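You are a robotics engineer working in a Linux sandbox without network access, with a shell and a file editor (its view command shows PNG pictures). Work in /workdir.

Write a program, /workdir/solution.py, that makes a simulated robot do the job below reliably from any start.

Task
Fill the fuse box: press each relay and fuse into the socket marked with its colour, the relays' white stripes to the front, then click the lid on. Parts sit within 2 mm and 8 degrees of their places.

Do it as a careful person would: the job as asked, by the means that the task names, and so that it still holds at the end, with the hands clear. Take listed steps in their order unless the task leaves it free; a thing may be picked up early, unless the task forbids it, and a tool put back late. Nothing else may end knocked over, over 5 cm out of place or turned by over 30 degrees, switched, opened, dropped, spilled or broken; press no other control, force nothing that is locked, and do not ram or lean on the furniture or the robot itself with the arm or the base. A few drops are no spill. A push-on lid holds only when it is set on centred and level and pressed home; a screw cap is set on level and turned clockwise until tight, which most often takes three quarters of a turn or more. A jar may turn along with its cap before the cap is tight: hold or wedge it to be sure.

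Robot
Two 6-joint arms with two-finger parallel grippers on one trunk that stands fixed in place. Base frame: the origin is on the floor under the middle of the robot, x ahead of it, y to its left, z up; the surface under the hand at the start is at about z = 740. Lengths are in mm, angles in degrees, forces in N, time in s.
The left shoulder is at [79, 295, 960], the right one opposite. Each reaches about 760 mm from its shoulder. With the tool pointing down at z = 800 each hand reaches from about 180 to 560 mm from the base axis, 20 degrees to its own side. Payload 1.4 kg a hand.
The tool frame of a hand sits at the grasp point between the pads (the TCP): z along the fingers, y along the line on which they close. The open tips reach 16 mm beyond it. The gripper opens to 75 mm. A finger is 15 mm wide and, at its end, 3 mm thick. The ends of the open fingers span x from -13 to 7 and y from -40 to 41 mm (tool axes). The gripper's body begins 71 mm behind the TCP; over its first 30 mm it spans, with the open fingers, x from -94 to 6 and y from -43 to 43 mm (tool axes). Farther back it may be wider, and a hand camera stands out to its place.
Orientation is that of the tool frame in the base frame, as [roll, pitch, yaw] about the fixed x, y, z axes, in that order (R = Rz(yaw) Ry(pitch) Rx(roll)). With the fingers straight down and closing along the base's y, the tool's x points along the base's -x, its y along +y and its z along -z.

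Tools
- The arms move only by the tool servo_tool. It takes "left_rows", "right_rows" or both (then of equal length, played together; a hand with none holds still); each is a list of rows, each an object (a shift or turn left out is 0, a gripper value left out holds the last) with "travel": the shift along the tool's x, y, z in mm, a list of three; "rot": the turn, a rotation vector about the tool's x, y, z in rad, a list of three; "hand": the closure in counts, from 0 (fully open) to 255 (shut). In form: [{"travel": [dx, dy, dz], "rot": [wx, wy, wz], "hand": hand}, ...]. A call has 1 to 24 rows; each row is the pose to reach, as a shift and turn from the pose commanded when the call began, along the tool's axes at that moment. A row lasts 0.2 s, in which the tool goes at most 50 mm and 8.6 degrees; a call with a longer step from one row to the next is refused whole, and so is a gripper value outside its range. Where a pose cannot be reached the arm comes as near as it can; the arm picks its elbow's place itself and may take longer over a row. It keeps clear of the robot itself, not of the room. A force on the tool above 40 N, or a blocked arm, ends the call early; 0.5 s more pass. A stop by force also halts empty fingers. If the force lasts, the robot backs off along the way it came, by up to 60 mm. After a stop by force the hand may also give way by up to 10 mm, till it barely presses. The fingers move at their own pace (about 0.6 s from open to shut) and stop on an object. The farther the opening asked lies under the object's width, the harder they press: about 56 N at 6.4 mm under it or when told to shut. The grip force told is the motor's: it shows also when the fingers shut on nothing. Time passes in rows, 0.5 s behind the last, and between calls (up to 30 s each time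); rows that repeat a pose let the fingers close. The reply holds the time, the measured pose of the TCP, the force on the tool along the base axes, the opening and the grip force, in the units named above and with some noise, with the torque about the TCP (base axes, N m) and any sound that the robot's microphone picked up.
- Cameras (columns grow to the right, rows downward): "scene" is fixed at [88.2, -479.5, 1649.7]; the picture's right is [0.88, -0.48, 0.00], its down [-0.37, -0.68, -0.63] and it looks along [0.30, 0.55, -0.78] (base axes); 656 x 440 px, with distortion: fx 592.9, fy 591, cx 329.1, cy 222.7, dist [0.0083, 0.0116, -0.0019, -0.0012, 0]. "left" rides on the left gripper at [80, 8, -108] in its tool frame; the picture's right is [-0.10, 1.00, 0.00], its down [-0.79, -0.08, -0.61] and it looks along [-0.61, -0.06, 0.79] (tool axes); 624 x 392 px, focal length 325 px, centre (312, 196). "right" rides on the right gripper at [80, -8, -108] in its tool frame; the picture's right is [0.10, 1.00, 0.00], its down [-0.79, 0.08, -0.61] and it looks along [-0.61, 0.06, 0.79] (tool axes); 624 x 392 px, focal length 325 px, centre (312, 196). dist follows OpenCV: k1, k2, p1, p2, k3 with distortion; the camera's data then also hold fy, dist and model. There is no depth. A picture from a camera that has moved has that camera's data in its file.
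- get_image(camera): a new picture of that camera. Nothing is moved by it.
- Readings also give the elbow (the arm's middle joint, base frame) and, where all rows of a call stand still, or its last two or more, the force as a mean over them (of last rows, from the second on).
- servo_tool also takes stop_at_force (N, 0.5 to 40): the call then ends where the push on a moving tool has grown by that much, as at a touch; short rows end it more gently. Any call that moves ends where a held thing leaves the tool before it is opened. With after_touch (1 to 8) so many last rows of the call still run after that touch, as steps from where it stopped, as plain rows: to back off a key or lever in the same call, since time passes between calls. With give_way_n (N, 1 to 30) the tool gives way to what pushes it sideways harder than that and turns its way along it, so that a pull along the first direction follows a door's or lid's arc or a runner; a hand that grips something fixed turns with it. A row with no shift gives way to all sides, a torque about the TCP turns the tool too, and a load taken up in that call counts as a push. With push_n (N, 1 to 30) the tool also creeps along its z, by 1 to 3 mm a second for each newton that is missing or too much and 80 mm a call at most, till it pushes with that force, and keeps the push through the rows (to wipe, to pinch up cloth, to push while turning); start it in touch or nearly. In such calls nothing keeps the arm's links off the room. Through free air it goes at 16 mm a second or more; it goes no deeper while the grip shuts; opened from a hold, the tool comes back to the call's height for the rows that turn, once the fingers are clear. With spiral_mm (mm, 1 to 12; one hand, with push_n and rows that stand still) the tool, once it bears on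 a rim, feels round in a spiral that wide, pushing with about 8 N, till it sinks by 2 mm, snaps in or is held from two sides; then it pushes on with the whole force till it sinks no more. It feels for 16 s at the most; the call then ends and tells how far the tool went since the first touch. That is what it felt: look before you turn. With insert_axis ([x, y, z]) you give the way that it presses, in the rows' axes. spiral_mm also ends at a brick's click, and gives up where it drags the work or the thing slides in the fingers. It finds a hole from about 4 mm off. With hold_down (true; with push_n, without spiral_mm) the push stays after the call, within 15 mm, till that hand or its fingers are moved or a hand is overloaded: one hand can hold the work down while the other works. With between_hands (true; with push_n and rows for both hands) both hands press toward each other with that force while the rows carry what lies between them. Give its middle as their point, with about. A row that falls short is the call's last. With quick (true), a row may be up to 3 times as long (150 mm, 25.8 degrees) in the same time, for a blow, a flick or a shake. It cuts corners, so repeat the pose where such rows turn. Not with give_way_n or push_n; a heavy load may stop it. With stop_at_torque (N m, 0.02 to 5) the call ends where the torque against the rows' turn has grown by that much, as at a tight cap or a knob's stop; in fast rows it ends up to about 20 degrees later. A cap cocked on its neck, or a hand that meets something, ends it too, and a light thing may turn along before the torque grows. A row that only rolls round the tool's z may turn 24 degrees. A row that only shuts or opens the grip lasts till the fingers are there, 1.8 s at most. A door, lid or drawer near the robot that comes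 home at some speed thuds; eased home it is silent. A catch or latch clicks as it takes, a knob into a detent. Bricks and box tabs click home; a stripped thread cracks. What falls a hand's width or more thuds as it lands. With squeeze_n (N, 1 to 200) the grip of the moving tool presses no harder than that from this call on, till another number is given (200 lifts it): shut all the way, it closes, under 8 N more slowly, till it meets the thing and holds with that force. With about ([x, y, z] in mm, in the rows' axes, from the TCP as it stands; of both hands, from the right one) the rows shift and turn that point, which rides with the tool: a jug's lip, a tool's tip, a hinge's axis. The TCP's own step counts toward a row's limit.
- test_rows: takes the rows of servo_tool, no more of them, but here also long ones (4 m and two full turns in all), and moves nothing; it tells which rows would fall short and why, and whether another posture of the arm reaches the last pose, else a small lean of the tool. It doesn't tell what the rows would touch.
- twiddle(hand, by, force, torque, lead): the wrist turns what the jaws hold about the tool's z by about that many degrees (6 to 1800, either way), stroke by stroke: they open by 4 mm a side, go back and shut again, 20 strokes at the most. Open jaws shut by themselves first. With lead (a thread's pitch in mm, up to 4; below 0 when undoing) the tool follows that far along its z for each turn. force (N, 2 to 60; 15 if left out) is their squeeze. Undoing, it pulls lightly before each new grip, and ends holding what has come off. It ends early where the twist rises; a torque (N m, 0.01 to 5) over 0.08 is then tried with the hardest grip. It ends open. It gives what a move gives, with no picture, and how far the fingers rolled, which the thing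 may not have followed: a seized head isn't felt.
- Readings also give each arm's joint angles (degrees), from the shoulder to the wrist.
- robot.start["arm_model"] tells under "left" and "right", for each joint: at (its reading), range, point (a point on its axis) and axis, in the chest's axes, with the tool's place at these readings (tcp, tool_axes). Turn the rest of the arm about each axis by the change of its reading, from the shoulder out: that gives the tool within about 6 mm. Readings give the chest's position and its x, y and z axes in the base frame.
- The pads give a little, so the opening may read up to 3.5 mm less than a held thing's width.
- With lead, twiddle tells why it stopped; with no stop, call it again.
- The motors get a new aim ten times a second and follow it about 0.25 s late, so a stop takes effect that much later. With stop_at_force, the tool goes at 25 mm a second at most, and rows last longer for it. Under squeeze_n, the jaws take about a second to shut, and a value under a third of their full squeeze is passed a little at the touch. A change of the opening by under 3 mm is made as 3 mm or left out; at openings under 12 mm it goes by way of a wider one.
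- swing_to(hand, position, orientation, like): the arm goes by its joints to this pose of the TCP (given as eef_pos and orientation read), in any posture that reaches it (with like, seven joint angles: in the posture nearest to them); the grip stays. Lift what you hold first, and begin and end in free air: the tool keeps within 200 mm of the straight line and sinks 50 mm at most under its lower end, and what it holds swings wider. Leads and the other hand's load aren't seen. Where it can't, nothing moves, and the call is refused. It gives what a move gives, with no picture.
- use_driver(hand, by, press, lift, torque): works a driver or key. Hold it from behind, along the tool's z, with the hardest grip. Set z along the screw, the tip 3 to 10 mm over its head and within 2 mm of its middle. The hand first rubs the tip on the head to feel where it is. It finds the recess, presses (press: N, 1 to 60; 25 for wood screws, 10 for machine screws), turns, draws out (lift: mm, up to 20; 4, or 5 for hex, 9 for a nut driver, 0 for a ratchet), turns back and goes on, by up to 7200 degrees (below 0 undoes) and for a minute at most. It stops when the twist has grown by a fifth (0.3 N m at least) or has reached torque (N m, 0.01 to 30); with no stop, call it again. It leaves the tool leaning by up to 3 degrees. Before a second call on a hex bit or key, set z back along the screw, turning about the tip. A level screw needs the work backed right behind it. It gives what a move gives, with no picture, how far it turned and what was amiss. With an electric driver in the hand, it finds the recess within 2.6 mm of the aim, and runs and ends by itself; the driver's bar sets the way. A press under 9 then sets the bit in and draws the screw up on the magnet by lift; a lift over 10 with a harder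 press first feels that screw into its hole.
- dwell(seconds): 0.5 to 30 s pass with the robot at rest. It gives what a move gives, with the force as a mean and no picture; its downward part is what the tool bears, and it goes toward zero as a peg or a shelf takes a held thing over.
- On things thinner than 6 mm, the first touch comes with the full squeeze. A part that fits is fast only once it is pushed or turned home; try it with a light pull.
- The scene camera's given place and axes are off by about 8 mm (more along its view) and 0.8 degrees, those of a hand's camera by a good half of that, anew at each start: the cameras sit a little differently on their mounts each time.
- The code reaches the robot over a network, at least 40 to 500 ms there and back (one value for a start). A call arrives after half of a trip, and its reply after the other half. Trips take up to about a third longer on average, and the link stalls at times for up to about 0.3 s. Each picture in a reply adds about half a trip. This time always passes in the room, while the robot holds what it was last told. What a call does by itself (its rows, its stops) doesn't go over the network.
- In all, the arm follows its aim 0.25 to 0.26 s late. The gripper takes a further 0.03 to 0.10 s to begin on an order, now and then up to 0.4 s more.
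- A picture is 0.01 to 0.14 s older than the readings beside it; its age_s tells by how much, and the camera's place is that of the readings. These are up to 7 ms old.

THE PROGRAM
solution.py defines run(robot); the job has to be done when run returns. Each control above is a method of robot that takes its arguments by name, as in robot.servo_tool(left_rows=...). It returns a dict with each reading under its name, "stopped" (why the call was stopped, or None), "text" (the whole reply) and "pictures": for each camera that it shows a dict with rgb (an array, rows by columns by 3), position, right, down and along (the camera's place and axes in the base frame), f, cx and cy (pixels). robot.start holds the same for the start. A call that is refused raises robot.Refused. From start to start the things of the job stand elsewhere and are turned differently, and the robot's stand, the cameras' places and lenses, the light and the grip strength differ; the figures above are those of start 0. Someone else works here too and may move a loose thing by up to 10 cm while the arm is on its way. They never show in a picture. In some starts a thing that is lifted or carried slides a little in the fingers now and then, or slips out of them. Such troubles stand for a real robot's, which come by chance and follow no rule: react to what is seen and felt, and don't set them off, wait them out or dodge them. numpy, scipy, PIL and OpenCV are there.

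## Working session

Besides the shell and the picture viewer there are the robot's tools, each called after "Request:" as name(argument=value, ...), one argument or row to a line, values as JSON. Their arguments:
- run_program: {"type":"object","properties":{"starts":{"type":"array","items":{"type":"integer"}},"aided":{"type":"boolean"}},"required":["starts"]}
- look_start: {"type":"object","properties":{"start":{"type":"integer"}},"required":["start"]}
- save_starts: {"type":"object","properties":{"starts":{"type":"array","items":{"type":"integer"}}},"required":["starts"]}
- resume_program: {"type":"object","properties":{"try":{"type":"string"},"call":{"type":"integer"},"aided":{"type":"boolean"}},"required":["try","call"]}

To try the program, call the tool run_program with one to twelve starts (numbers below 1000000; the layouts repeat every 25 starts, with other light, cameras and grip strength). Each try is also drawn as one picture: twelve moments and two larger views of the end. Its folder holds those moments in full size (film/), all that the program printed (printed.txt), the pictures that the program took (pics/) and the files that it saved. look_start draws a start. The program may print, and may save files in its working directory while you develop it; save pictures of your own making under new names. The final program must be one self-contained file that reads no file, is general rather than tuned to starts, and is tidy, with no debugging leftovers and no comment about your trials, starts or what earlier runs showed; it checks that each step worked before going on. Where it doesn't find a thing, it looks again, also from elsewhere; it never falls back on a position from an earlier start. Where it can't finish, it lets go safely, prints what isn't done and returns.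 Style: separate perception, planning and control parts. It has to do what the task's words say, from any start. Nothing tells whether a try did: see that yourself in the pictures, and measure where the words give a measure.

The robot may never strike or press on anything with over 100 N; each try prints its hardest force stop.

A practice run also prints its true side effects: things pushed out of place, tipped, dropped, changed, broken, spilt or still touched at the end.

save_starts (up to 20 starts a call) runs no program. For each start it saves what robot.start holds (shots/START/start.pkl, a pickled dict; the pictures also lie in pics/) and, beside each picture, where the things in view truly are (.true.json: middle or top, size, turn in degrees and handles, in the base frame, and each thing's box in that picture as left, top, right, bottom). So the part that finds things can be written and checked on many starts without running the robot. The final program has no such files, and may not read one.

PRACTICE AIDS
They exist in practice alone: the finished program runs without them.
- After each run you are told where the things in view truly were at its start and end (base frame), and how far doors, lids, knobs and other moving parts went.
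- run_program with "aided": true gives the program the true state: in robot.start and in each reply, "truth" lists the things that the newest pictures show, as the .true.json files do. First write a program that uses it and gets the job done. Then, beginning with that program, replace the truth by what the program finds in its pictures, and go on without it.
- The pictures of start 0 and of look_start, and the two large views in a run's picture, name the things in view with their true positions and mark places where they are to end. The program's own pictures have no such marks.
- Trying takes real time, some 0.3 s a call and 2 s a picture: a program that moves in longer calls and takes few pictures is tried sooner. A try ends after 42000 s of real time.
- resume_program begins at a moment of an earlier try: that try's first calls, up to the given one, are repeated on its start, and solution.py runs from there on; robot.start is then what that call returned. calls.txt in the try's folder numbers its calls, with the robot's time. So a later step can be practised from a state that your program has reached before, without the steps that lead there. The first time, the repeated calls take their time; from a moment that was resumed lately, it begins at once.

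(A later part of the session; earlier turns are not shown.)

```bash
cd /workdir; cat src/a_geometry.py src/b_shapes.py src/c_vision.py
```

```text
"""Fill a fuse box with relays and fuses, then click its lid on."""
import copy
from collections import Counter, namedtuple
from functools import cache
from itertools import pairwise, permutations, product

import cv2
import numpy as np
from scipy.ndimage import maximum_filter
from scipy.spatial.transform import Rotation

# ======================================================================================
# Geometry. Lengths are in mm, angles in degrees; a pose is a 4x4 matrix.
# A thing's own frame has x to its rear, y to its left and z up.
# ======================================================================================

X, Y, Z = np.eye(3)
POINTING_DOWN = np.diag([-1.0, 1.0, -1.0])


def pose(place=(0, 0, 0), turn=np.eye(3)):
    matrix = np.eye(4)
    matrix[:3, :3], matrix[:3, 3] = turn, place
    return matrix


def turn_about(vector):
    return Rotation.from_rotvec(vector, degrees=True).as_matrix()


def turn_vector(matrix):
    return Rotation.from_matrix(matrix[:3, :3]).as_rotvec(degrees=True)


def inverse(matrix):
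    back = matrix[:3, :3].T
    return pose(-back @ matrix[:3, 3], back)


def apply(matrix, points):
    return np.asarray(points, float) @ matrix[:3, :3].T + matrix[:3, 3]


def shifted(matrix, shift):
    """The same pose, moved along the base axes."""
    return pose(shift) @ matrix


def raised(matrix, z):
    """The same pose, lifted to a height if it is below that."""
    return shifted(matrix, Z * max(z - matrix[2, 3], 0))


def level_pose(place, yaw):
    return pose(place, turn_about(Z * yaw))


def yaw_of(matrix):
    return np.degrees(np.arctan2(matrix[1, 0] - matrix[0, 1], matrix[0, 0] + matrix[1, 1]))


def difference(first, second):
    """Shift and turn vector, along the base axes, that lead from one pose to another."""
    return second[:3, 3] - first[:3, 3], turn_vector(second[:3, :3] @ first[:3, :3].T)


def unit(vectors):
    return vectors / (np.linalg.norm(vectors, axis=-1, keepdims=True) + 1e-9)


def hand_pose(place, yaw, lean):
    """The tool with its fingers down, leaning forward by lean, and its camera toward the front."""
    return pose(place, turn_about(Z * yaw) @ turn_about(-Y * lean) @ POINTING_DOWN)


def between(first, second, share):
    shift, turn = difference(first, second)
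    return pose(first[:3, 3] + share * shift, turn_about(share * turn) @ first[:3, :3])


# ======================================================================================
# Perception: what the things look like
# ======================================================================================

BENCH_Z = 740.0
PAINT = {
    "orange": (240, 115, 35), "yellow": (235, 200, 30), "green": (35, 175, 75),
    "red": (215, 30, 35), "blue": (35, 105, 220), "purple": (115, 55, 175),
    "grey": (150, 150, 150), "black": (45, 45, 45), "white": (230, 230, 230),
    "wood": (160, 134, 96), "holder": (108, 108, 108), "box": (58, 58, 58),
    "socket": (112, 112, 116), "handle": (60, 60, 64), "print": (170, 170, 170),
    "some fuse": (220, 110, 35), "some relay": (110, 105, 115), "clear": (146, 128, 104), "pin": (160, 160, 160),
}
BRIGHTER = np.ones(3) / np.sqrt(3)
ANY_CONTRAST = np.zeros(3)
CORNER_SIGNS = np.array([(a, b, c) for a in (-1, 1) for b in (-1, 1) for c in (-1, 1)])


def contrast_of(colour):
    """The direction in colour space in which a paint stands out from dull surroundings."""
    chroma = np.array(PAINT[colour], float) - np.mean(PAINT[colour])
    if colour == "clear":
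        return unit(np.array([-1.0, 0.0, 1.0]))
    if colour.startswith("some") or np.linalg.norm(chroma) < 50:
        return ANY_CONTRAST
    return unit(chroma)


class Block:
    """A box with rounded edges, set in its shape's frame by a pose.

    creases: edges between two seen faces show too. joined: the top (1) or bottom (-1) edges don't show.
    """

    def __init__(self, place, size, colour, radius=0.0, creases=False, joined=0, weight=1.0):
        self.pose = pose(place)
        self.half = np.array(size, float) / 2
        self.colour, self.radius, self.creases, self.joined, self.weight = colour, radius, creases, joined, weight

    def corners(self, margin=0.0):
        return apply(self.pose, CORNER_SIGNS * (self.half + margin))

    def faces(self, eye):
        """Outline and paint of each face that is turned to the eye."""
        local = apply(inverse(self.pose), eye)
        for axis in range(3):
            if abs(local[axis]) > self.half[axis]:
                side = CORNER_SIGNS[:, axis] == np.sign(local[axis])
                shade = 0.65 + 0.35 * abs(self.pose[2, axis])
                yield self.corners()[side][[0, 1, 3, 2]], np.array(PAINT[self.colour]) * shade

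    def lines(self, eye):
        """The edges seen from the eye: ends, outward direction, radius, contrast, weight."""
        local, core = apply(inverse(self.pose), eye), self.half - self.radius
        for along in range(3):
            a, b = (along + 1) % 3, (along + 2) % 3
            for signs in ((-1, -1), (-1, 1), (1, -1), (1, 1)):
                seen = [s * local[k] > self.half[k] for s, k in zip(signs, (a, b))]
                out = np.zeros(3)
                out[[a, b]] = signs
                if not any(seen) or (all(seen) and not self.creases) or out[2] * self.joined > 0:
                    continue
                reach = np.eye(3)[along] * core[along]
                ends = apply(self.pose, [out * core - reach, out * core + reach])
                contrast = ANY_CONTRAST if all(seen) else contrast_of(self.colour)
                yield ends, self.pose[:3, :3] @ out, self.radius, contrast, self.weight

    def hides(self, eye, points, margin):
        """Which points lie behind this block, grown by the margin."""
        back = inverse(self.pose)
        start = apply(back, eye)
        ray = apply(back, points) - start + 1e-9
        low, high = (-self.half - margin - start) / ray, (self.half + margin - start) / ray
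        enter, leave = np.minimum(low, high).max(1), np.maximum(low, high).min(1)
        return (enter < leave) & (leave > 0) & (enter < 1 - (2 * margin + 2) / np.linalg.norm(ray, axis=1))


class Mark:
    """A printed rectangle on a face; sides names its clean edges: front, rear, left, right."""

    def __init__(self, place, size, colour, sides="frlr", weight=1.0):
        self.pose = pose(place)
        self.half = np.array([size[0], size[1], 0.0]) / 2
        self.colour, self.sides, self.weight = colour, sides, weight

    def faces(self, eye):
        if apply(inverse(self.pose), eye)[2] > 0:
            yield apply(self.pose, CORNER_SIGNS[[0, 2, 6, 4]] * self.half), np.array(PAINT[self.colour])

    def lines(self, eye):
        if unit(apply(inverse(self.pose), eye))[2] < 0.1:
            return
        for flag, out, along in zip(self.sides, (-X, X, Y, -Y), (Y, Y, X, X)):
            if flag != "-":
                ends = apply(self.pose, [(out - along) * self.half, (out + along) * self.half])
                yield ends, self.pose[:3, :3] @ out, 0.0, BRIGHTER, self.weight


def placed(pieces, where):
    """Fresh pieces of a part, moved to their place in a larger shape."""
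    for piece in pieces:
        piece.pose = where @ piece.pose
    return pieces


class Relay:
    """A kind of part. Its origin is the middle of its body's underside; its pins reach below that.

    pieces gives its shape, as it shows from close by or from afar.
    """
    name, colours = "relay", ("black", "grey", "purple")
    length, width, height, pins = 28.0, 28.0, 26.0, 12.0
    blades = [(-8, 0, 6.3, 0.8), (0, 8.4, 6.3, 0.8), (0, -8.4, 6.3, 0.8), (8.5, 0, 0.8, 6.3)]

    @staticmethod
    def pieces(colour, close=False):
        return [Block((0, 0, 13), (27.8, 27.8, 26), colour, radius=1.5),
                Mark((-9.7, 0, 26), (5.35, 22.4), "white"),
                Mark((5, 0, 26), (12, 17), "print" if colour == "grey" else "socket", sides="----")]


class Fuse:
    """The other kind of part."""
    name, colours = "fuse", ("yellow", "green", "orange", "red", "blue")
    length, width, height, pins = 30.0, 9.0, 22.0, 12.0
    blades = [(-8, 0, 8, 0.8), (8, 0, 8, 0.8)]

    @staticmethod
    def pieces(colour, close=False):
        return [Block((0, 0, 9.25), (28.4, 8.1, 18.5), colour, radius=0.5, joined=1),
                Block((0, 0, 20.1), (29.9, 9.2, 3.2), "some fuse", 0.5, creases=close, joined=0 if close else -1)]


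def whole_part(kind, colour):
    """A part with its pins, which show only while it is in no seat."""
    pieces = kind.pieces(colour)
    if kind is Fuse:
        pieces[1].colour = colour
    return pieces + [Block((x, y, -kind.pins / 2), (*size, kind.pins), "pin", joined=1, weight=0.5)
                     for x, y, *size in kind.blades]


HOLDER_HEIGHT = 20.0
HOLDER_SIZE = {Relay: (104, 160), Fuse: (106, 170)}
HOLDER_SLOTS = {Relay: [(-29, 58), (-29, 0), (-29, -58), (29, 29), (29, -29)],
                Fuse: [(x, y) for x in (-29, 29) for y in (69, 23, -23, -69)]}
BOX_HEIGHT = 36.0
SOCKETS = {Relay: [(31.5, 100.0 - 50 * i) for i in range(5)],
           Fuse: [(-22.55, 30.48 * (3.5 - i)) for i in range(8)]}
LABEL_X = {Relay: 4.4, Fuse: -44.7}


def holder_pieces(kind):
    """A holder's origin is the middle of its top."""
    return [Block((0, 0, -HOLDER_HEIGHT / 2), (*HOLDER_SIZE[kind], HOLDER_HEIGHT), "holder", creases=True)]


def label_mark(kind, y):
    if kind is Relay:
        return Mark((LABEL_X[Relay], y, 0), (10.9, 40.6), "print", sides="f-lr", weight=0.5)
    return Mark((LABEL_X[Fuse], y, 0), (10.4, 24.5), "some fuse")


def box_pieces():
    """The box's origin is the middle of its printed top."""
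    pieces = [Block((-1, 0, -BOX_HEIGHT / 2), (116, 254, BOX_HEIGHT), "box", weight=0),
              Block((-1, 0, 2 - BOX_HEIGHT), (30, 306, 4), "box", weight=0)]
    for x, y in SOCKETS[Fuse]:
        pieces += [Mark((x, y, 0), (31.3, 11.5), "socket", sides="-rlr"), label_mark(Fuse, y)]
    for x, y in SOCKETS[Relay]:
        pieces += [Mark((x, y, 0), (30.6, 30.6), "socket", sides="-rlr"),
                   Mark((14.1, y, 0), (4.2, 22.5), "white"), label_mark(Relay, y)]
    return pieces


LID_HEIGHT = 45.0
LID_HOME = pose((-1, 0, 35.8))
HANDLE = np.array([15.5, 66.0, 21.7])


def lid_pieces():
    """The lid's origin is the middle of its clear top, under the handle."""
    return [Block((0, 0, -LID_HEIGHT / 2), (125.3, 266, LID_HEIGHT), "clear", radius=2.0, weight=0.5),
            Block((0, 0, HANDLE[2] / 2), HANDLE, "handle", radius=2.0)]


# ======================================================================================
# Perception: finding a shape in a picture and fitting its pose
# ======================================================================================

def colour_balance(picture):
    """Gains for red, green and blue that give the bench its usual colour."""
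    rgb, gains = picture["rgb"][::2, ::2].reshape(-1, 3).astype(float), np.ones(3)
    for _ in range(3):
        red, green, blue = (rgb * gains).T
        wood = (red > 1.07 * green) & (green > 1.12 * blue) & (red < 2.3 * blue) & (red > 60)
        if wood.mean() > 0.02:
            gains = np.array(PAINT["wood"]) / np.median(rgb[wood], axis=0)
    return gains


class View:
    """One picture. told is the camera's pose by the readings; covered marks useless pixels."""

    def __init__(self, picture, balance):
        self.rgb = np.minimum(picture["rgb"] * balance, 255 * balance.min()).astype(np.float32)
        self.focal = np.array([picture["f"], picture.get("fy", picture["f"])])
        self.centre = np.array([picture["cx"], picture["cy"]]) - 0.5
        self.distortion = np.array(picture.get("dist", np.zeros(5)), float)
        axes = np.array([picture["right"], picture["down"], picture["along"]]).T
        self.told = pose(picture["position"], Rotation.from_matrix(axes).as_matrix())
        self.covered = np.zeros(self.rgb.shape[:2], np.uint8)

    def pixels(self, points):
        """Where points given in the camera's frame show."""
        flat = points[..., :2] / np.maximum(points[..., 2:], 1e-3)
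        if self.distortion.any():
            k1, k2, p1, p2, k3 = self.distortion
            x, y = np.clip(flat[..., 0], -2, 2), np.clip(flat[..., 1], -2, 2)
            r2 = x * x + y * y
            gain = 1 + r2 * (k1 + r2 * (k2 + r2 * k3))
            flat = np.stack([x * gain + 2 * p1 * x * y + p2 * (r2 + 2 * x * x),
                             y * gain + 2 * p2 * x * y + p1 * (r2 + 2 * y * y)], -1)
        return np.clip(flat * self.focal + self.centre, -5000, 5000)

    def colours(self, pixels, image=None):
        """The picture's values at a two-dimensional array of pixels."""
        image = self.rgb if image is None else image
        return cv2.remap(image, pixels.astype(np.float32), None, cv2.INTER_CUBIC, borderMode=cv2.BORDER_REPLICATE)

    def usable(self, pixels):
        rows, columns = self.covered.shape
        u, v = np.round(pixels[..., 0]).astype(int), np.round(pixels[..., 1]).astype(int)
        inside = (u >= 3) & (u < columns - 3) & (v >= 3) & (v < rows - 3)
        return inside & (self.covered[np.clip(v, 0, rows - 1), np.clip(u, 0, columns - 1)] == 0)

    def cover(self, points, margin=3):
        """Mark the hull of points in the camera's frame as useless."""
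        hull = cv2.convexHull(np.round(self.pixels(points)).astype(np.int32))
        cv2.fillConvexPoly(self.covered, hull, 1)
        cv2.polylines(self.covered, [hull], True, 1, 2 * margin + 1)


class EdgePoints:
    """Points along the edges of a shape that show in a view."""
    SPACING = 3.0

    def __init__(self, view, pieces, seen):
        eye = inverse(seen)[:3, 3]
        rows = []
        for owner, piece in enumerate(pieces):
            for ends, out, radius, contrast, weight in piece.lines(eye) if piece.weight else ():
                length = np.linalg.norm(np.diff(view.pixels(apply(seen, ends)), axis=0))
                if length < 4:
                    continue
                count = int(min((length - 4) / self.SPACING + 1, 60))
                share = (2 + (length - 4) * (np.arange(count) + 0.5) / count) / length
                points = ends[0] + share[:, None] * (ends[1] - ends[0])
                along = unit(ends[1] - ends[0])
                across = unit(np.cross(along, ends[0] - eye))
                across *= np.sign(across @ out)
                rest = np.r_[across, along, contrast, weight, owner]
                rows.append(np.c_[points + radius * across, np.tile(rest, (count, 1))])
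        table = np.vstack(rows) if rows else np.zeros((0, 14))
        in_camera = apply(seen, table[:, :3])
        keep = view.usable(view.pixels(in_camera)) & (in_camera[:, 2] > 20)
        for owner, piece in enumerate(pieces):
            if isinstance(piece, Block):
                keep &= ~piece.hides(eye, table[:, :3], 1.0) | (table[:, 13] == owner) | self.rests_on(piece, table)
        table = table[keep]
        self.points, self.across, self.along = table[:, :3], table[:, 3:6], table[:, 6:9]
        self.contrast, self.weight, self.owner = table[:, 9:12], table[:, 12], table[:, 13].astype(int)

    @staticmethod
    def rests_on(block, table):
        return apply(inverse(block.pose), table[:, :3])[:, 2] > block.half[2] - 0.7

    def normals(self, view, seen):
        """Each point's pixel and the outward direction there."""
        at = view.pixels(apply(seen, self.points))
        normal = unit(view.pixels(apply(seen, self.points + 0.1 * self.along)) - at)[:, ::-1] * (1, -1)
        outward = view.pixels(apply(seen, self.points + 0.1 * self.across)) - at
        return at, normal * np.sign((outward * normal).sum(1))[:, None]

    def search(self, view, seen, reach):
        """For each point: the nearby edge in the picture, its normal, and how clear it is."""
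        at, normal = self.normals(view, seen)
        tangent = normal[:, ::-1] * (1, -1)
        steps = np.arange(-2 * reach - 4, 2 * reach + 5) / 2
        line = at[:, None] + steps[None, :, None] * normal[:, None]
        profile = sum(view.colours(line + side * tangent[:, None]) for side in (-1.5, -0.5, 0.5, 1.5)) / 4
        slope = (profile[:, :-4] + profile[:, 1:-3] - profile[:, 3:-1] - profile[:, 4:]) / 3
        steps = steps[2:-2]
        directed = self.contrast.any(1)[:, None]
        response = np.where(directed, np.einsum("nsc,nc->ns", slope, self.contrast), np.linalg.norm(slope, axis=2))
        middle = response[:, 1:-1]
        peak = (middle >= response[:, :-2]) & (middle > response[:, 2:]) & (middle > 0)
        merit = peak * np.sqrt(np.maximum(middle, 0)) * np.exp(-0.5 * (steps[1:-1] / (0.8 * reach)) ** 2)
        best, each = merit.argmax(1) + 1, np.arange(len(at))
        before, top, after = (response[each, best + k] for k in (-1, 0, 1))
        offset = steps[best] + 0.25 * (before - after) / np.minimum(before - 2 * top + after, -1e-6)
        clear = np.clip((top - 2.5) / 8, 0, 1) * (merit.max(1) > 0)
        return at + np.clip(offset, -reach - 1, reach + 1)[:, None] * normal, normal, clear


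class Fit:
    """A shape's pose in the camera's frame, fitted to the edges in a view.

    freedom is how far the pose may be off the guess along and about the shape's x, y and z.
    support is the share of edge points that were found, count how many that is; strain is the squared
    distance from the guess in units of freedom.
    """

    def __init__(self, view, pieces, guess, freedom, reaches=(7, 5, 3, 2, 2), start=np.eye(4)):
        self.seen, self.support, self.count, self.strain = guess @ start, 0.0, 0, 0.0
        stiffness = np.diag(1 / np.array(freedom, float) ** 2)
        for reach in reaches:
            self.edges = EdgePoints(view, pieces, self.seen)
            if len(self.edges.points) < 6:
                self.support, self.count = 0.0, 0
                return
            targets, normals, clear = self.edges.search(view, self.seen, reach)
            for tolerance in (reach, reach / 2, reach / 3.5):
                errors = self.step(view, targets, normals, clear, tolerance, guess, stiffness)
            self.found = (np.abs(errors) < 0.9) & (clear > 0.15)
            self.support, self.count = self.found.mean(), int(self.found.sum())
        off = inverse(guess) @ self.seen
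        self.strain = np.sum((np.r_[off[:3, 3], turn_vector(off)] / freedom) ** 2)

    def step(self, view, targets, normals, clear, tolerance, guess, stiffness):
        """One step of robust least squares; gives the errors that are left, in pixels."""
        points = self.edges.points
        in_camera = apply(self.seen, points)
        errors = ((targets - view.pixels(in_camera)) * normals).sum(1)
        scaled = normals * view.focal / in_camera[:, 2:]
        push = np.c_[scaled, -(scaled * in_camera[:, :2]).sum(1) / in_camera[:, 2]] @ self.seen[:3, :3]
        jacobian = np.c_[push, np.cross(points, push) * np.pi / 180]
        weights = self.edges.weight * clear / (1 + (errors / tolerance) ** 2) ** 2
        off = inverse(guess) @ self.seen
        information = jacobian.T @ (jacobian * weights[:, None]) + stiffness
        pull = jacobian.T @ (errors * weights) - stiffness @ np.r_[off[:3, 3], turn_vector(off)]
        change = np.linalg.solve(information, pull)
        self.seen = self.seen @ pose(change[:3], turn_about(change[3:]))
        return errors - jacobian @ change


def likely_poses(view, pieces, guess, span, turns=((0, 0, 0),), count=4):
    """The poses, shifted by up to span along the shape's axes, at which most of its edges meet contrast."""
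    smooth = cv2.GaussianBlur(view.rgb, (0, 0), 1.5)
    slopes = [cv2.Sobel(smooth, cv2.CV_32F, 1 - k, k, scale=1 / 8) for k in (0, 1)]
    peaks = []
    for turn in turns:
        seen = guess @ pose(turn=turn_about(turn))
        edges = EdgePoints(view, pieces, seen)
        if len(edges.points) < 6:
            continue
        some = slice(None, None, len(edges.points) // 150 + 1)
        step = max(3.5 * np.median(apply(seen, edges.points)[:, 2]) / view.focal[0], max(span) / 12)
        grid = np.stack(np.meshgrid(*(np.arange(-(s // step), s // step + 1) * step for s in span), indexing="ij"), -1)
        pixels = view.pixels(apply(seen, edges.points[some]) + (grid.reshape(-1, 1, 3) @ guess[:3, :3].T))
        normal, contrast = edges.normals(view, seen)[1][some], edges.contrast[some]
        slope = -sum(view.colours(pixels, slopes[k]) * normal[:, k:k + 1] for k in (0, 1))
        response = np.where(contrast.any(1), (slope * contrast).sum(2), np.linalg.norm(slope, axis=2))
        scores = np.sqrt(np.clip(response, 0, 16)).mean(1).reshape(grid.shape[:3])
        for at in map(tuple, np.argwhere(scores == maximum_filter(scores, 3))):
            peaks.append((scores[at], guess @ pose(grid[at], turn_about(turn))))
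    return [place for _, place in sorted(peaks, key=lambda peak: -peak[0])[:count]]


def best_of(fits):
    return max(fits, key=lambda fit: fit.count * fit.support ** 2, default=None)


def align(view, pieces, guess, span, freedom, enough=0.88):
    """Fit a shape at a guess; where that fails, at the likeliest poses around it."""
    fit = Fit(view, pieces, guess, freedom)
    if fit.support >= enough:
        return fit
    starts = likely_poses(view, pieces, guess, span)
    return best_of([fit] + [Fit(view, pieces, start, freedom) for start in starts])


def tint(rgb):
    """A colour without its brightness."""
    rgb = np.asarray(rgb, np.float32) + 4
    return rgb / rgb.sum(-1, keepdims=True)


def shades(image):
    """How much like wood, how grey and how bright each pixel is; shadows change only the last."""
    near = [np.exp(-((tint(image) - tint(PAINT[name])) ** 2).sum(-1) / 0.065 ** 2) for name in ("wood", "white")]
    return 100 * np.dstack([*near, 0.6 * np.log(image.max(2) + 20.0)]).astype(np.float32)


def draw_flat(pieces, eye, half, cell):
    """A shape on the bench as it shows from the eye on the level plane through its origin."""
    fine = 3
    size = (2 * np.array(half) + 1) * fine
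    canvas = np.full((*size, 3), PAINT["wood"], np.uint8)
    order = sorted(pieces, key=lambda piece: (piece.pose[2, 3] + piece.half[2] > 1,
                                              isinstance(piece, Mark), -np.linalg.norm(piece.pose[:3, 3] - eye)))
    for piece in order:
        for outline, paint in piece.faces(eye):
            flat = eye[:2] + (outline[:, :2] - eye[:2]) * (eye[2] / (eye[2] - outline[:, 2:]))
            corners = (flat / cell * fine + (size - 1) / 2)[:, ::-1]
            cv2.fillConvexPoly(canvas, np.round(corners * 16).astype(np.int32), paint.tolist(), shift=4)
    return cv2.resize(shades(canvas), None, fx=1 / fine, fy=1 / fine, interpolation=cv2.INTER_AREA)


def likeness(image, valid, template):
    """Correlation of a template with the valid part of an image, lowered where little is valid."""
    def slide(picture, kernel):
        return cv2.matchTemplate(np.ascontiguousarray(picture), np.ascontiguousarray(kernel), cv2.TM_CCORR)

    ones = np.ones(template.shape[:2], np.float32)
    template = template - template.mean((0, 1))
    image = (image - image[valid > 0].mean(0)) * valid[..., None]
    count = slide(valid, ones) + 1e-3
    cross, image_spread = slide(image, template), slide((image ** 2).sum(2), ones)
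    template_spread = slide(valid, (template ** 2).sum(2))
    for channel in range(image.shape[2]):
        image_sum, template_sum = slide(image[..., channel], ones), slide(valid, template[..., channel])
        cross -= image_sum * template_sum / count
        image_spread -= image_sum ** 2 / count
        template_spread -= template_sum ** 2 / count
    score = cross / np.sqrt(np.maximum(image_spread, 30 * count) * np.maximum(template_spread, 30 * count))
    return score * np.sqrt(np.minimum(count / (0.6 * ones.size), 1))


def search_bench(view, camera, pieces, guess, span, turns, cell):
    """The likeliest level poses of a shape within span of a guess, tried at some turns; best first."""
    corners = np.vstack([piece.corners() for piece in pieces if isinstance(piece, Block)])
    half = np.ceil((np.abs(corners[:, :2]).max(0) + 14) / cell).astype(int)
    wide = half + int(np.ceil(span / cell))
    grid = np.dstack(np.meshgrid(*(np.arange(-n, n + 1) * cell for n in wide), [0.0], indexing="ij"))
    distance = np.linalg.norm(camera[:3, 3] - guess[:3, 3])
    smooth = cv2.GaussianBlur(shades(view.rgb), (0, 0), max(0.5 * cell * view.focal[0] / distance, 0.5))
    peaks = []
    for turn in turns:
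        frame = guess @ level_pose((0, 0, 0), turn)
        in_camera = apply(inverse(camera) @ frame, grid)
        pixels = view.pixels(in_camera)
        valid = (view.usable(pixels) & (in_camera[..., 2] > 20)).astype(np.float32)
        if valid.sum() < 100:
            continue
        template = draw_flat(pieces, apply(inverse(frame), camera[:3, 3]), half, cell)
        scores = likeness(view.colours(pixels, smooth), valid, cv2.GaussianBlur(template, (0, 0), 0.6))
        for at in np.argwhere((scores == cv2.dilate(scores, np.ones((5, 5)))) & (scores > 0.3)):
            peaks.append((scores[tuple(at)], frame @ pose((*((at - wide + half) * cell), 0))))
    return [place for _, place in sorted(peaks, key=lambda peak: -peak[0])]


def locate(view, camera, pieces, guess, span, turns, cell=3.0):
    """The best fit of a level shape near a guess, or None."""
    freedom = (15, 15, 15, 4, 4, 6)
    fit = best_of(Fit(view, pieces, inverse(camera) @ place, freedom, reaches=(12, 9, 7, 5, 3, 2, 2))
                  for place in search_bench(view, camera, pieces, guess, span, turns, cell)[:6])
    return fit and align(view, pieces, fit.seen, (15, 15, 15), freedom)
```

```bash
cd /workdir; cat src/d_camera.py src/e_colours.py src/f_things.py
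```

```text
# ======================================================================================
# Perception: the hand's own place in its camera
# ======================================================================================

# A finger's outline in the tool frame, y counted outward from its pad: down its back, round the tip, up its far edge.
FINGER_OUTLINE = np.array([(6.1, 20.8, -43.5), (6.0, 7.7, -11.6), (5.8, 3.0, 15.3), (6.5, 0.3, 16.0),
                           (-5.0, 0.1, 16.1), (-18.0, 0.2, 2.1), (-36.5, 1.4, -18.9)])
FINGER_BACKS = [[(6.5, 0, 16), (6, 3, 16), (6, 7.7, -11.6), (6, 0, -11.6)],
                [(6, 0, -11.6), (6, 7.7, -11.6), (6, 25, -52), (6, 25, -66), (6, 0, -66)]]
FINGER_PAD = [(6.5, 0, 16), (-5, 0, 16), (-18, 0, 2), (-65, 1, -50), (6, 0, -66)]
CROSSBAR = [(10, -75, -61), (10, 75, -61), (10, 75, -100), (10, -75, -100)]
TIPS = pose(Z * 16)
WRIST = np.array([-44.0, 0.0, -186.0])
HAND_CORNERS = np.r_[(80, 0, -108) + CORNER_SIGNS * (11, 18, 11), (-44, 0, -86) + CORNER_SIGNS * (50, 43, 15)]


class Edge:
    """A single edge of an outline."""
    weight = 1.0

    def __init__(self, ends, out):
        self.ends, self.out = ends, out

    def lines(self, eye):
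        yield self.ends, self.out, 0.0, ANY_CONTRAST, self.weight


def on_finger(points, sign, gap):
    return (np.array(points, float) + Y * gap / 2) * (1, sign, 1)


def fit_fingers(view, mount, gap):
    """The tool frame as the camera really sees it, found from the outline of the fingers."""
    pieces = []
    for sign in (-1, 1):
        outline = on_finger(FINGER_OUTLINE, sign, gap)
        pieces += [Edge(outline[i:i + 2], out) for i, out in enumerate([sign * Y] * 2 + [X + Z] + [-sign * Y] * 3)]
    return align(view, pieces, inverse(mount), (14, 14, 16), (5, 5, 5, 0.01, 0.01, 0.01), enough=1.1)


def cover_hand(view, mount, gap, pads=True):
    """Mask the gripper in a view; without the pads, what lies between them stays in sight."""
    view.covered[:] = 0
    seen = inverse(mount)
    view.cover(apply(seen, CROSSBAR))
    for sign in (-1, 1):
        for outline in FINGER_BACKS + [FINGER_PAD] * pads:
            view.cover(apply(seen, on_finger(outline, sign, gap)), margin=3 * pads)


# ======================================================================================
# Perception: colours
# ======================================================================================

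HUES = {"red": 0, "orange": 22, "yellow": 51, "green": 131, "blue": 216, "purple": 268}
WOOD_HUE = 36


def patch(view, seen, middle, size):
    """The colours on a rectangle or in a box of a shape; None where much of it is out of sight."""
    grid = np.stack(np.meshgrid(*(np.linspace(-s / 2, s / 2, 15 if s else 1) for s in size)), -1).reshape(-1, 3)
    pixels = view.pixels(apply(seen, grid + middle))
    usable = view.usable(pixels)
    return np.maximum(view.colours(pixels[None])[0][usable], 0) if usable.mean() > 0.8 else None


def purity(colours):
    return np.ptp(colours, axis=-1) / (colours.max(-1) + 40)


def hue(colours):
    red, green, blue = np.moveaxis(colours, -1, 0)
    return np.degrees(np.arctan2(np.sqrt(3) * (green - blue), 2 * red - green - blue))


def hue_gap(colours, name):
    return np.abs((hue(colours) - HUES.get(name, WOOD_HUE) + 180) % 360 - 180)


def vivid(colours):
    """A patch's colour where lettering and glare wash it out least."""
    return np.median(colours[np.argsort(-purity(colours))[:len(colours) // 5]], axis=0)


def brightness(colours):
    return colours @ (0.3, 0.59, 0.11)


def name_colour(kind, colours, middle_grey=0.0):
    """Which of a kind's colours a lettered patch has; a brightness between them tells grey from black."""
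    colour = vivid(colours)
    name = min((name for name in kind.colours if name in HUES), key=lambda name: hue_gap(colour, name))
    if kind is Relay and (purity(colour) < 0.21 or hue_gap(colour, name) > 35):
        return "grey" if np.percentile(brightness(colours), 10) > middle_grey else "black"
    return name


def label_colour(view, seen, kind, y):
    """The colour that the box's label asks for at the socket at y."""
    middle = LABEL_X[kind], y, 0
    if kind is Relay:
        label = patch(view, seen, middle, (7, 36, 0))
        plate = patch(view, seen, (SOCKETS[kind][0][0], y, 0), (26, 26, 0))
        return None if label is None or plate is None else name_colour(kind, label, 0.86 * np.median(plate))
    label, number = patch(view, seen, middle, (5, 20, 0)), patch(view, seen, middle, (5, 10, 0))
    if label is None or number is None:
        return None
    name = name_colour(kind, label)
    # In bright light orange pales to yellow, but its number is white where yellow's is black.
    return "orange" if name == "yellow" and number.mean() > 0.98 * label.mean() else name


def part_colour(view, seen, kind, holder_grey):
    """The colour of an upright part: a relay's by its top, a fuse's by its shaded front.

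    Gives None where the place doesn't show, and an empty name where no part stands there.
    """
    face = patch(view, seen, *(((0, 0, kind.height), (24, 24, 0)) if kind is Relay else ((-14.2, 0, 9), (0, 5, 14))))
    if face is None:
        return None
    colour = name_colour(kind, face, 0.92 * holder_grey)
    outline = Fit(view, kind.pieces(colour), seen, (1, 1, 0.5, 1, 1, 2), reaches=(3, 2)).support
    there = outline > 0.58 if kind is Relay else outline > 0.3 and np.median(purity(face)) > 0.2
    return colour if there else ""


def top_brightness(view, seen, pieces):
    """How bright the top of a shape's first block is, where the others don't hide it."""
    lines = [np.linspace(-half + 4, half - 4, 21) for half in pieces[0].half[:2]]
    grid = np.stack(np.meshgrid(*lines, 0), -1).reshape(-1, 3)
    for piece in pieces[1:]:
        if isinstance(piece, Block):
            grid = grid[~piece.hides(inverse(seen)[:3, 3], grid, 1.0)]
    pixels = view.pixels(apply(seen, grid))
    values = brightness(view.colours(pixels[None])[0])[view.usable(pixels)]
    return np.percentile(values, 65) if len(values) > 30 else None


# ======================================================================================
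# Perception: what stands where
# ======================================================================================

ALL_TURNS = np.arange(-49, 50, 7)


class Seat:
    """A socket or a holder's slot.

    label is the colour that a socket asks for, holds that of the part in it, rise how far that part is above home.
    An unread socket's label, or an unread slot's part, has yet to be looked at. jams counts failed insertions.
    """

    def __init__(self, thing, kind, place):
        self.thing, self.kind, self.place = thing, kind, place
        self.label, self.holds, self.rise, self.fast = None, None, 0.0, False
        self.unread, self.jams = True, 0

    def __str__(self):
        number = [seat for seat in self.thing.seats if seat.kind is self.kind].index(self) + 1
        return f"{self.kind.name} place {number} of the {self.thing.name}"

    @property
    def done(self):
        return self.fast and self.holds == self.label

    @property
    def free(self):
        return not self.holds and not self.jams

    def takes(self, source):
        """Whether the part in another seat, or loose in this one, is to end here."""
        wanted = source.kind is self.kind and source.holds == self.label and not source.done and self.jams < 3
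        return wanted and (source is self if source.holds == source.label else not self.holds)

    def local(self, rise=None):
        return pose((*self.place, self.rise if rise is None else rise))

    def pose(self, arm, rise=None):
        return self.thing.pose(arm) @ self.local(rise)

    def fit_part(self, view, fit, colour):
        """The fit of a part that stands in it, at whatever rise, given its thing's fit."""
        pieces, freedom = self.kind.pieces(colour), (0.6, 0.6, 2, 1.5, 1.5, 1.5)
        return best_of(Fit(view, pieces, fit.seen @ self.local(rise), freedom, (5, 3, 2)) for rise in (0, 4, 8, 12))


class Thing:
    """Something that stands level. Each arm keeps its own sighting: the pose, and its sag at that time.

    While it is lost, its latest pose tells no more than where to look first.
    """

    def __init__(self, name, look_first):
        self.name, self.latest, self.height = name, look_first, look_first[2, 3]
        self.seats, self.sightings, self.lost = [], {}, True

    def body(self):
        raise NotImplementedError

    @property
    def known(self):
        return not any(seat.unread for seat in self.seats)

    def read(self, view, fit):
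        """Note what a view tells of its unread seats."""

    def labels_like(self, colour):
        """Its labels that have about this hue."""
        return [label_mark(seat.kind, seat.place[1]) for seat in self.seats
                if seat.label in HUES and abs(HUES[seat.label] - HUES[colour]) < 40]

    def odd_pixels(self, view, fit):
        """Where its top doesn't look as it should."""
        return np.zeros_like(view.covered)

    def parts(self, without=None):
        return [piece for seat in self.seats if seat.holds and seat is not without
                for piece in placed(seat.kind.pieces(seat.holds), seat.local())]

    def pieces(self, without=None):
        return self.body() + self.parts(without)

    def pose(self, arm):
        return self.sightings[arm.side][0] if arm.side in self.sightings else self.latest

    def keep(self, arm, place):
        """Keep an arm's sighting; the other arm's is void if the thing has moved."""
        if np.linalg.norm((place - self.pose(arm))[:3, 3]) > 35:
            self.sightings.clear()
        self.latest, self.lost = place, False
        self.sightings[arm.side] = place, arm.sag.copy()

    def attend(self, arm):
        """Give the arm the sag that goes with its sighting."""
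        if arm.side in self.sightings:
            arm.sag = self.sightings[arm.side][1].copy()

    def fit(self, arm, view, span=130.0, without=None):
        """Its fit in a view, at its last pose or else within span of that; None where it doesn't show."""
        pieces, guess = self.pieces(without), self.pose(arm)
        fit = align(view, pieces, inverse(arm.camera) @ guess, (14, 14, 14), (8, 8, 8, 2, 2, 2))
        if span and (fit.support < 0.85 or arm.side not in self.sightings):
            fit = best_of(filter(None, [fit, locate(view, arm.camera, pieces, guess, span, ALL_TURNS - yaw_of(guess))]))
        place = arm.camera @ fit.seen
        plausible = abs(place[2, 3] - self.height) < 30 and place[2, 2] > np.cos(np.radians(9))
        return fit if plausible and fit.count > 60 and self.matches(fit) else None

    def matches(self, fit):
        return fit.support > 0.65

    def sight(self, arm, view, **options):
        """Fit it in a view and keep the result."""
        fit = self.fit(arm, view, **options)
        self.lost = True
        if fit:
            arm.level_by(fit.seen)
            self.keep(arm, arm.camera @ fit.seen)
        return fit


class Box(Thing):
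    def __init__(self):
        super().__init__("fuse box", pose((520, 40, BENCH_Z + BOX_HEIGHT)))
        self.seats = [Seat(self, kind, place) for kind in (Relay, Fuse) for place in SOCKETS[kind]]

    def body(self):
        return box_pieces()

    def read(self, view, fit):
        for seat in self.seats:
            label = seat.unread and label_colour(view, fit.seen, seat.kind, seat.place[1])
            if label:
                seat.label, seat.unread = label, False

    def odd_pixels(self, view, fit):
        """Where most of the print is hidden."""
        odd, printed = np.zeros_like(view.covered), fit.edges.owner < len(self.body())
        points, hidden = fit.edges.points[printed], ~fit.found[printed]
        near = np.linalg.norm(points[:, None] - points, axis=2) < 14
        for point in apply(fit.seen, points[hidden & (near @ (hidden - 0.55) > 1)]):
            cv2.circle(odd, np.round(view.pixels(point)).astype(int).tolist(), int(8 * view.focal[0] / point[2]), 1, -1)
        return odd


class Holder(Thing):
    def __init__(self, kind):
        super().__init__(kind.name + " holder", pose((440, 280 if kind is Relay else -230, BENCH_Z + HOLDER_HEIGHT)))
        self.kind, self.seats = kind, [Seat(self, kind, place) for place in HOLDER_SLOTS[kind]]
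        for seat in self.seats:
            seat.holds = "some " + kind.name

    def body(self):
        return holder_pieces(self.kind)

    def read(self, view, fit):
        grey = top_brightness(view, fit.seen, self.pieces())
        for seat in self.seats:
            colour = part_colour(view, fit.seen @ seat.local(0), self.kind, grey) if grey and seat.unread else None
            if colour is not None:
                seat.holds, seat.rise, seat.unread = colour or None, 0.0, False

    def odd_pixels(self, view, fit):
        """Where it is much brighter or darker than most of its top."""
        top, grey = np.zeros_like(view.covered), top_brightness(view, fit.seen, self.pieces())
        if grey:
            outline = view.pixels(apply(fit.seen, self.body()[0].corners(-2)[[1, 3, 7, 5]]))
            cv2.fillConvexPoly(top, np.round(outline).astype(np.int32), 1)
            share = brightness(view.rgb) / grey
            top &= (share > 1.2) | (share < 0.65)
        return top


class Lid(Thing):
    def __init__(self):
        super().__init__("lid", pose((590, 330, BENCH_Z + LID_HEIGHT)))
        self.height += (LID_HOME[2, 3] + BOX_HEIGHT - LID_HEIGHT) / 2  # It may rest on the bench or on the box.
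        self.fast = False

    def body(self):
        return lid_pieces()

    def matches(self, fit):
        """Its clear edges may be faint; the better the handle shows, the fewer of them are needed."""
        handle = fit.found[fit.edges.owner == 1]
        return fit.support > 0.65 - (handle.sum() / 350 if handle.sum() > 0.85 * len(handle) else 0)


class Load:
    """What a hand holds. grip is its pose in the tool frame; it may slide down and turn about the closing line."""
    SLIDES = [pose(Z * slide, turn_about(Y * turn)) for slide in (0, -4, 4, -8, 8, -12) for turn in (0, -7, 7)]

    def __init__(self, name, pieces, width, grip):
        axis = np.abs(grip[1, :3]).argmax()
        squared = turn_about(np.degrees(np.cross(grip[:3, axis] * np.sign(grip[1, axis]), Y))) @ grip[:3, :3]
        up = squared[:, 2 if axis < 2 else 0]
        self.first = self.grip = pose(grip[:3, 3] * (1, axis == 2, 1), squared)
        self.pivot = inverse(self.grip) @ pose(turn=np.c_[np.cross(Y, up), Y, up])
        self.name, self.pieces, self.width = name, placed(pieces, inverse(self.pivot)), width
        self.tracked = False

    def track(self, arm, view):
        """Find it between the fingers. Seen from straight above, a slide wouldn't show."""
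        cover_hand(view, arm.mount, self.width + 1, pads=False)
        guess = inverse(arm.mount) @ self.first @ self.pivot
        fit = max((Fit(view, self.pieces, guess, (1.2, 1, 4, 1, 3.5, 1), (5, 3, 2, 2), slide) for slide in self.SLIDES),
                  key=lambda fit: fit.count * fit.support - fit.strain)
        if fit.support > 0.55 and unit(inverse(guess)[:3, 3])[2] < 0.9:
            self.grip, self.tracked = arm.mount @ fit.seen @ inverse(self.pivot), True
        cover_hand(view, arm.mount, arm.gap)
        return fit

    def tool_for(self, place):
        return place @ inverse(self.grip)


class HeldPart(Load):
    def __init__(self, kind, colour, width, grip):
        super().__init__(f"{colour} {kind.name}", kind.pieces(colour, close=True), width, grip)
        self.kind, self.colour = kind, colour

    def track(self, arm, view):
        """Find it between the fingers and mask it, with its pins, in the view."""
        fit = super().track(arm, view)
        corners = apply(self.pivot, self.pieces[0].corners())
        view.cover(apply(inverse(arm.mount) @ self.grip, np.r_[corners, corners * (0.8, 0.8, 1) - Z * self.kind.pins]))
        return fit

    @property
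    def clearance(self):
        """How far the fingertips are above its origin."""
        return apply(inverse(self.grip), FINGER_OUTLINE[3:5])[:, 2].min()
```

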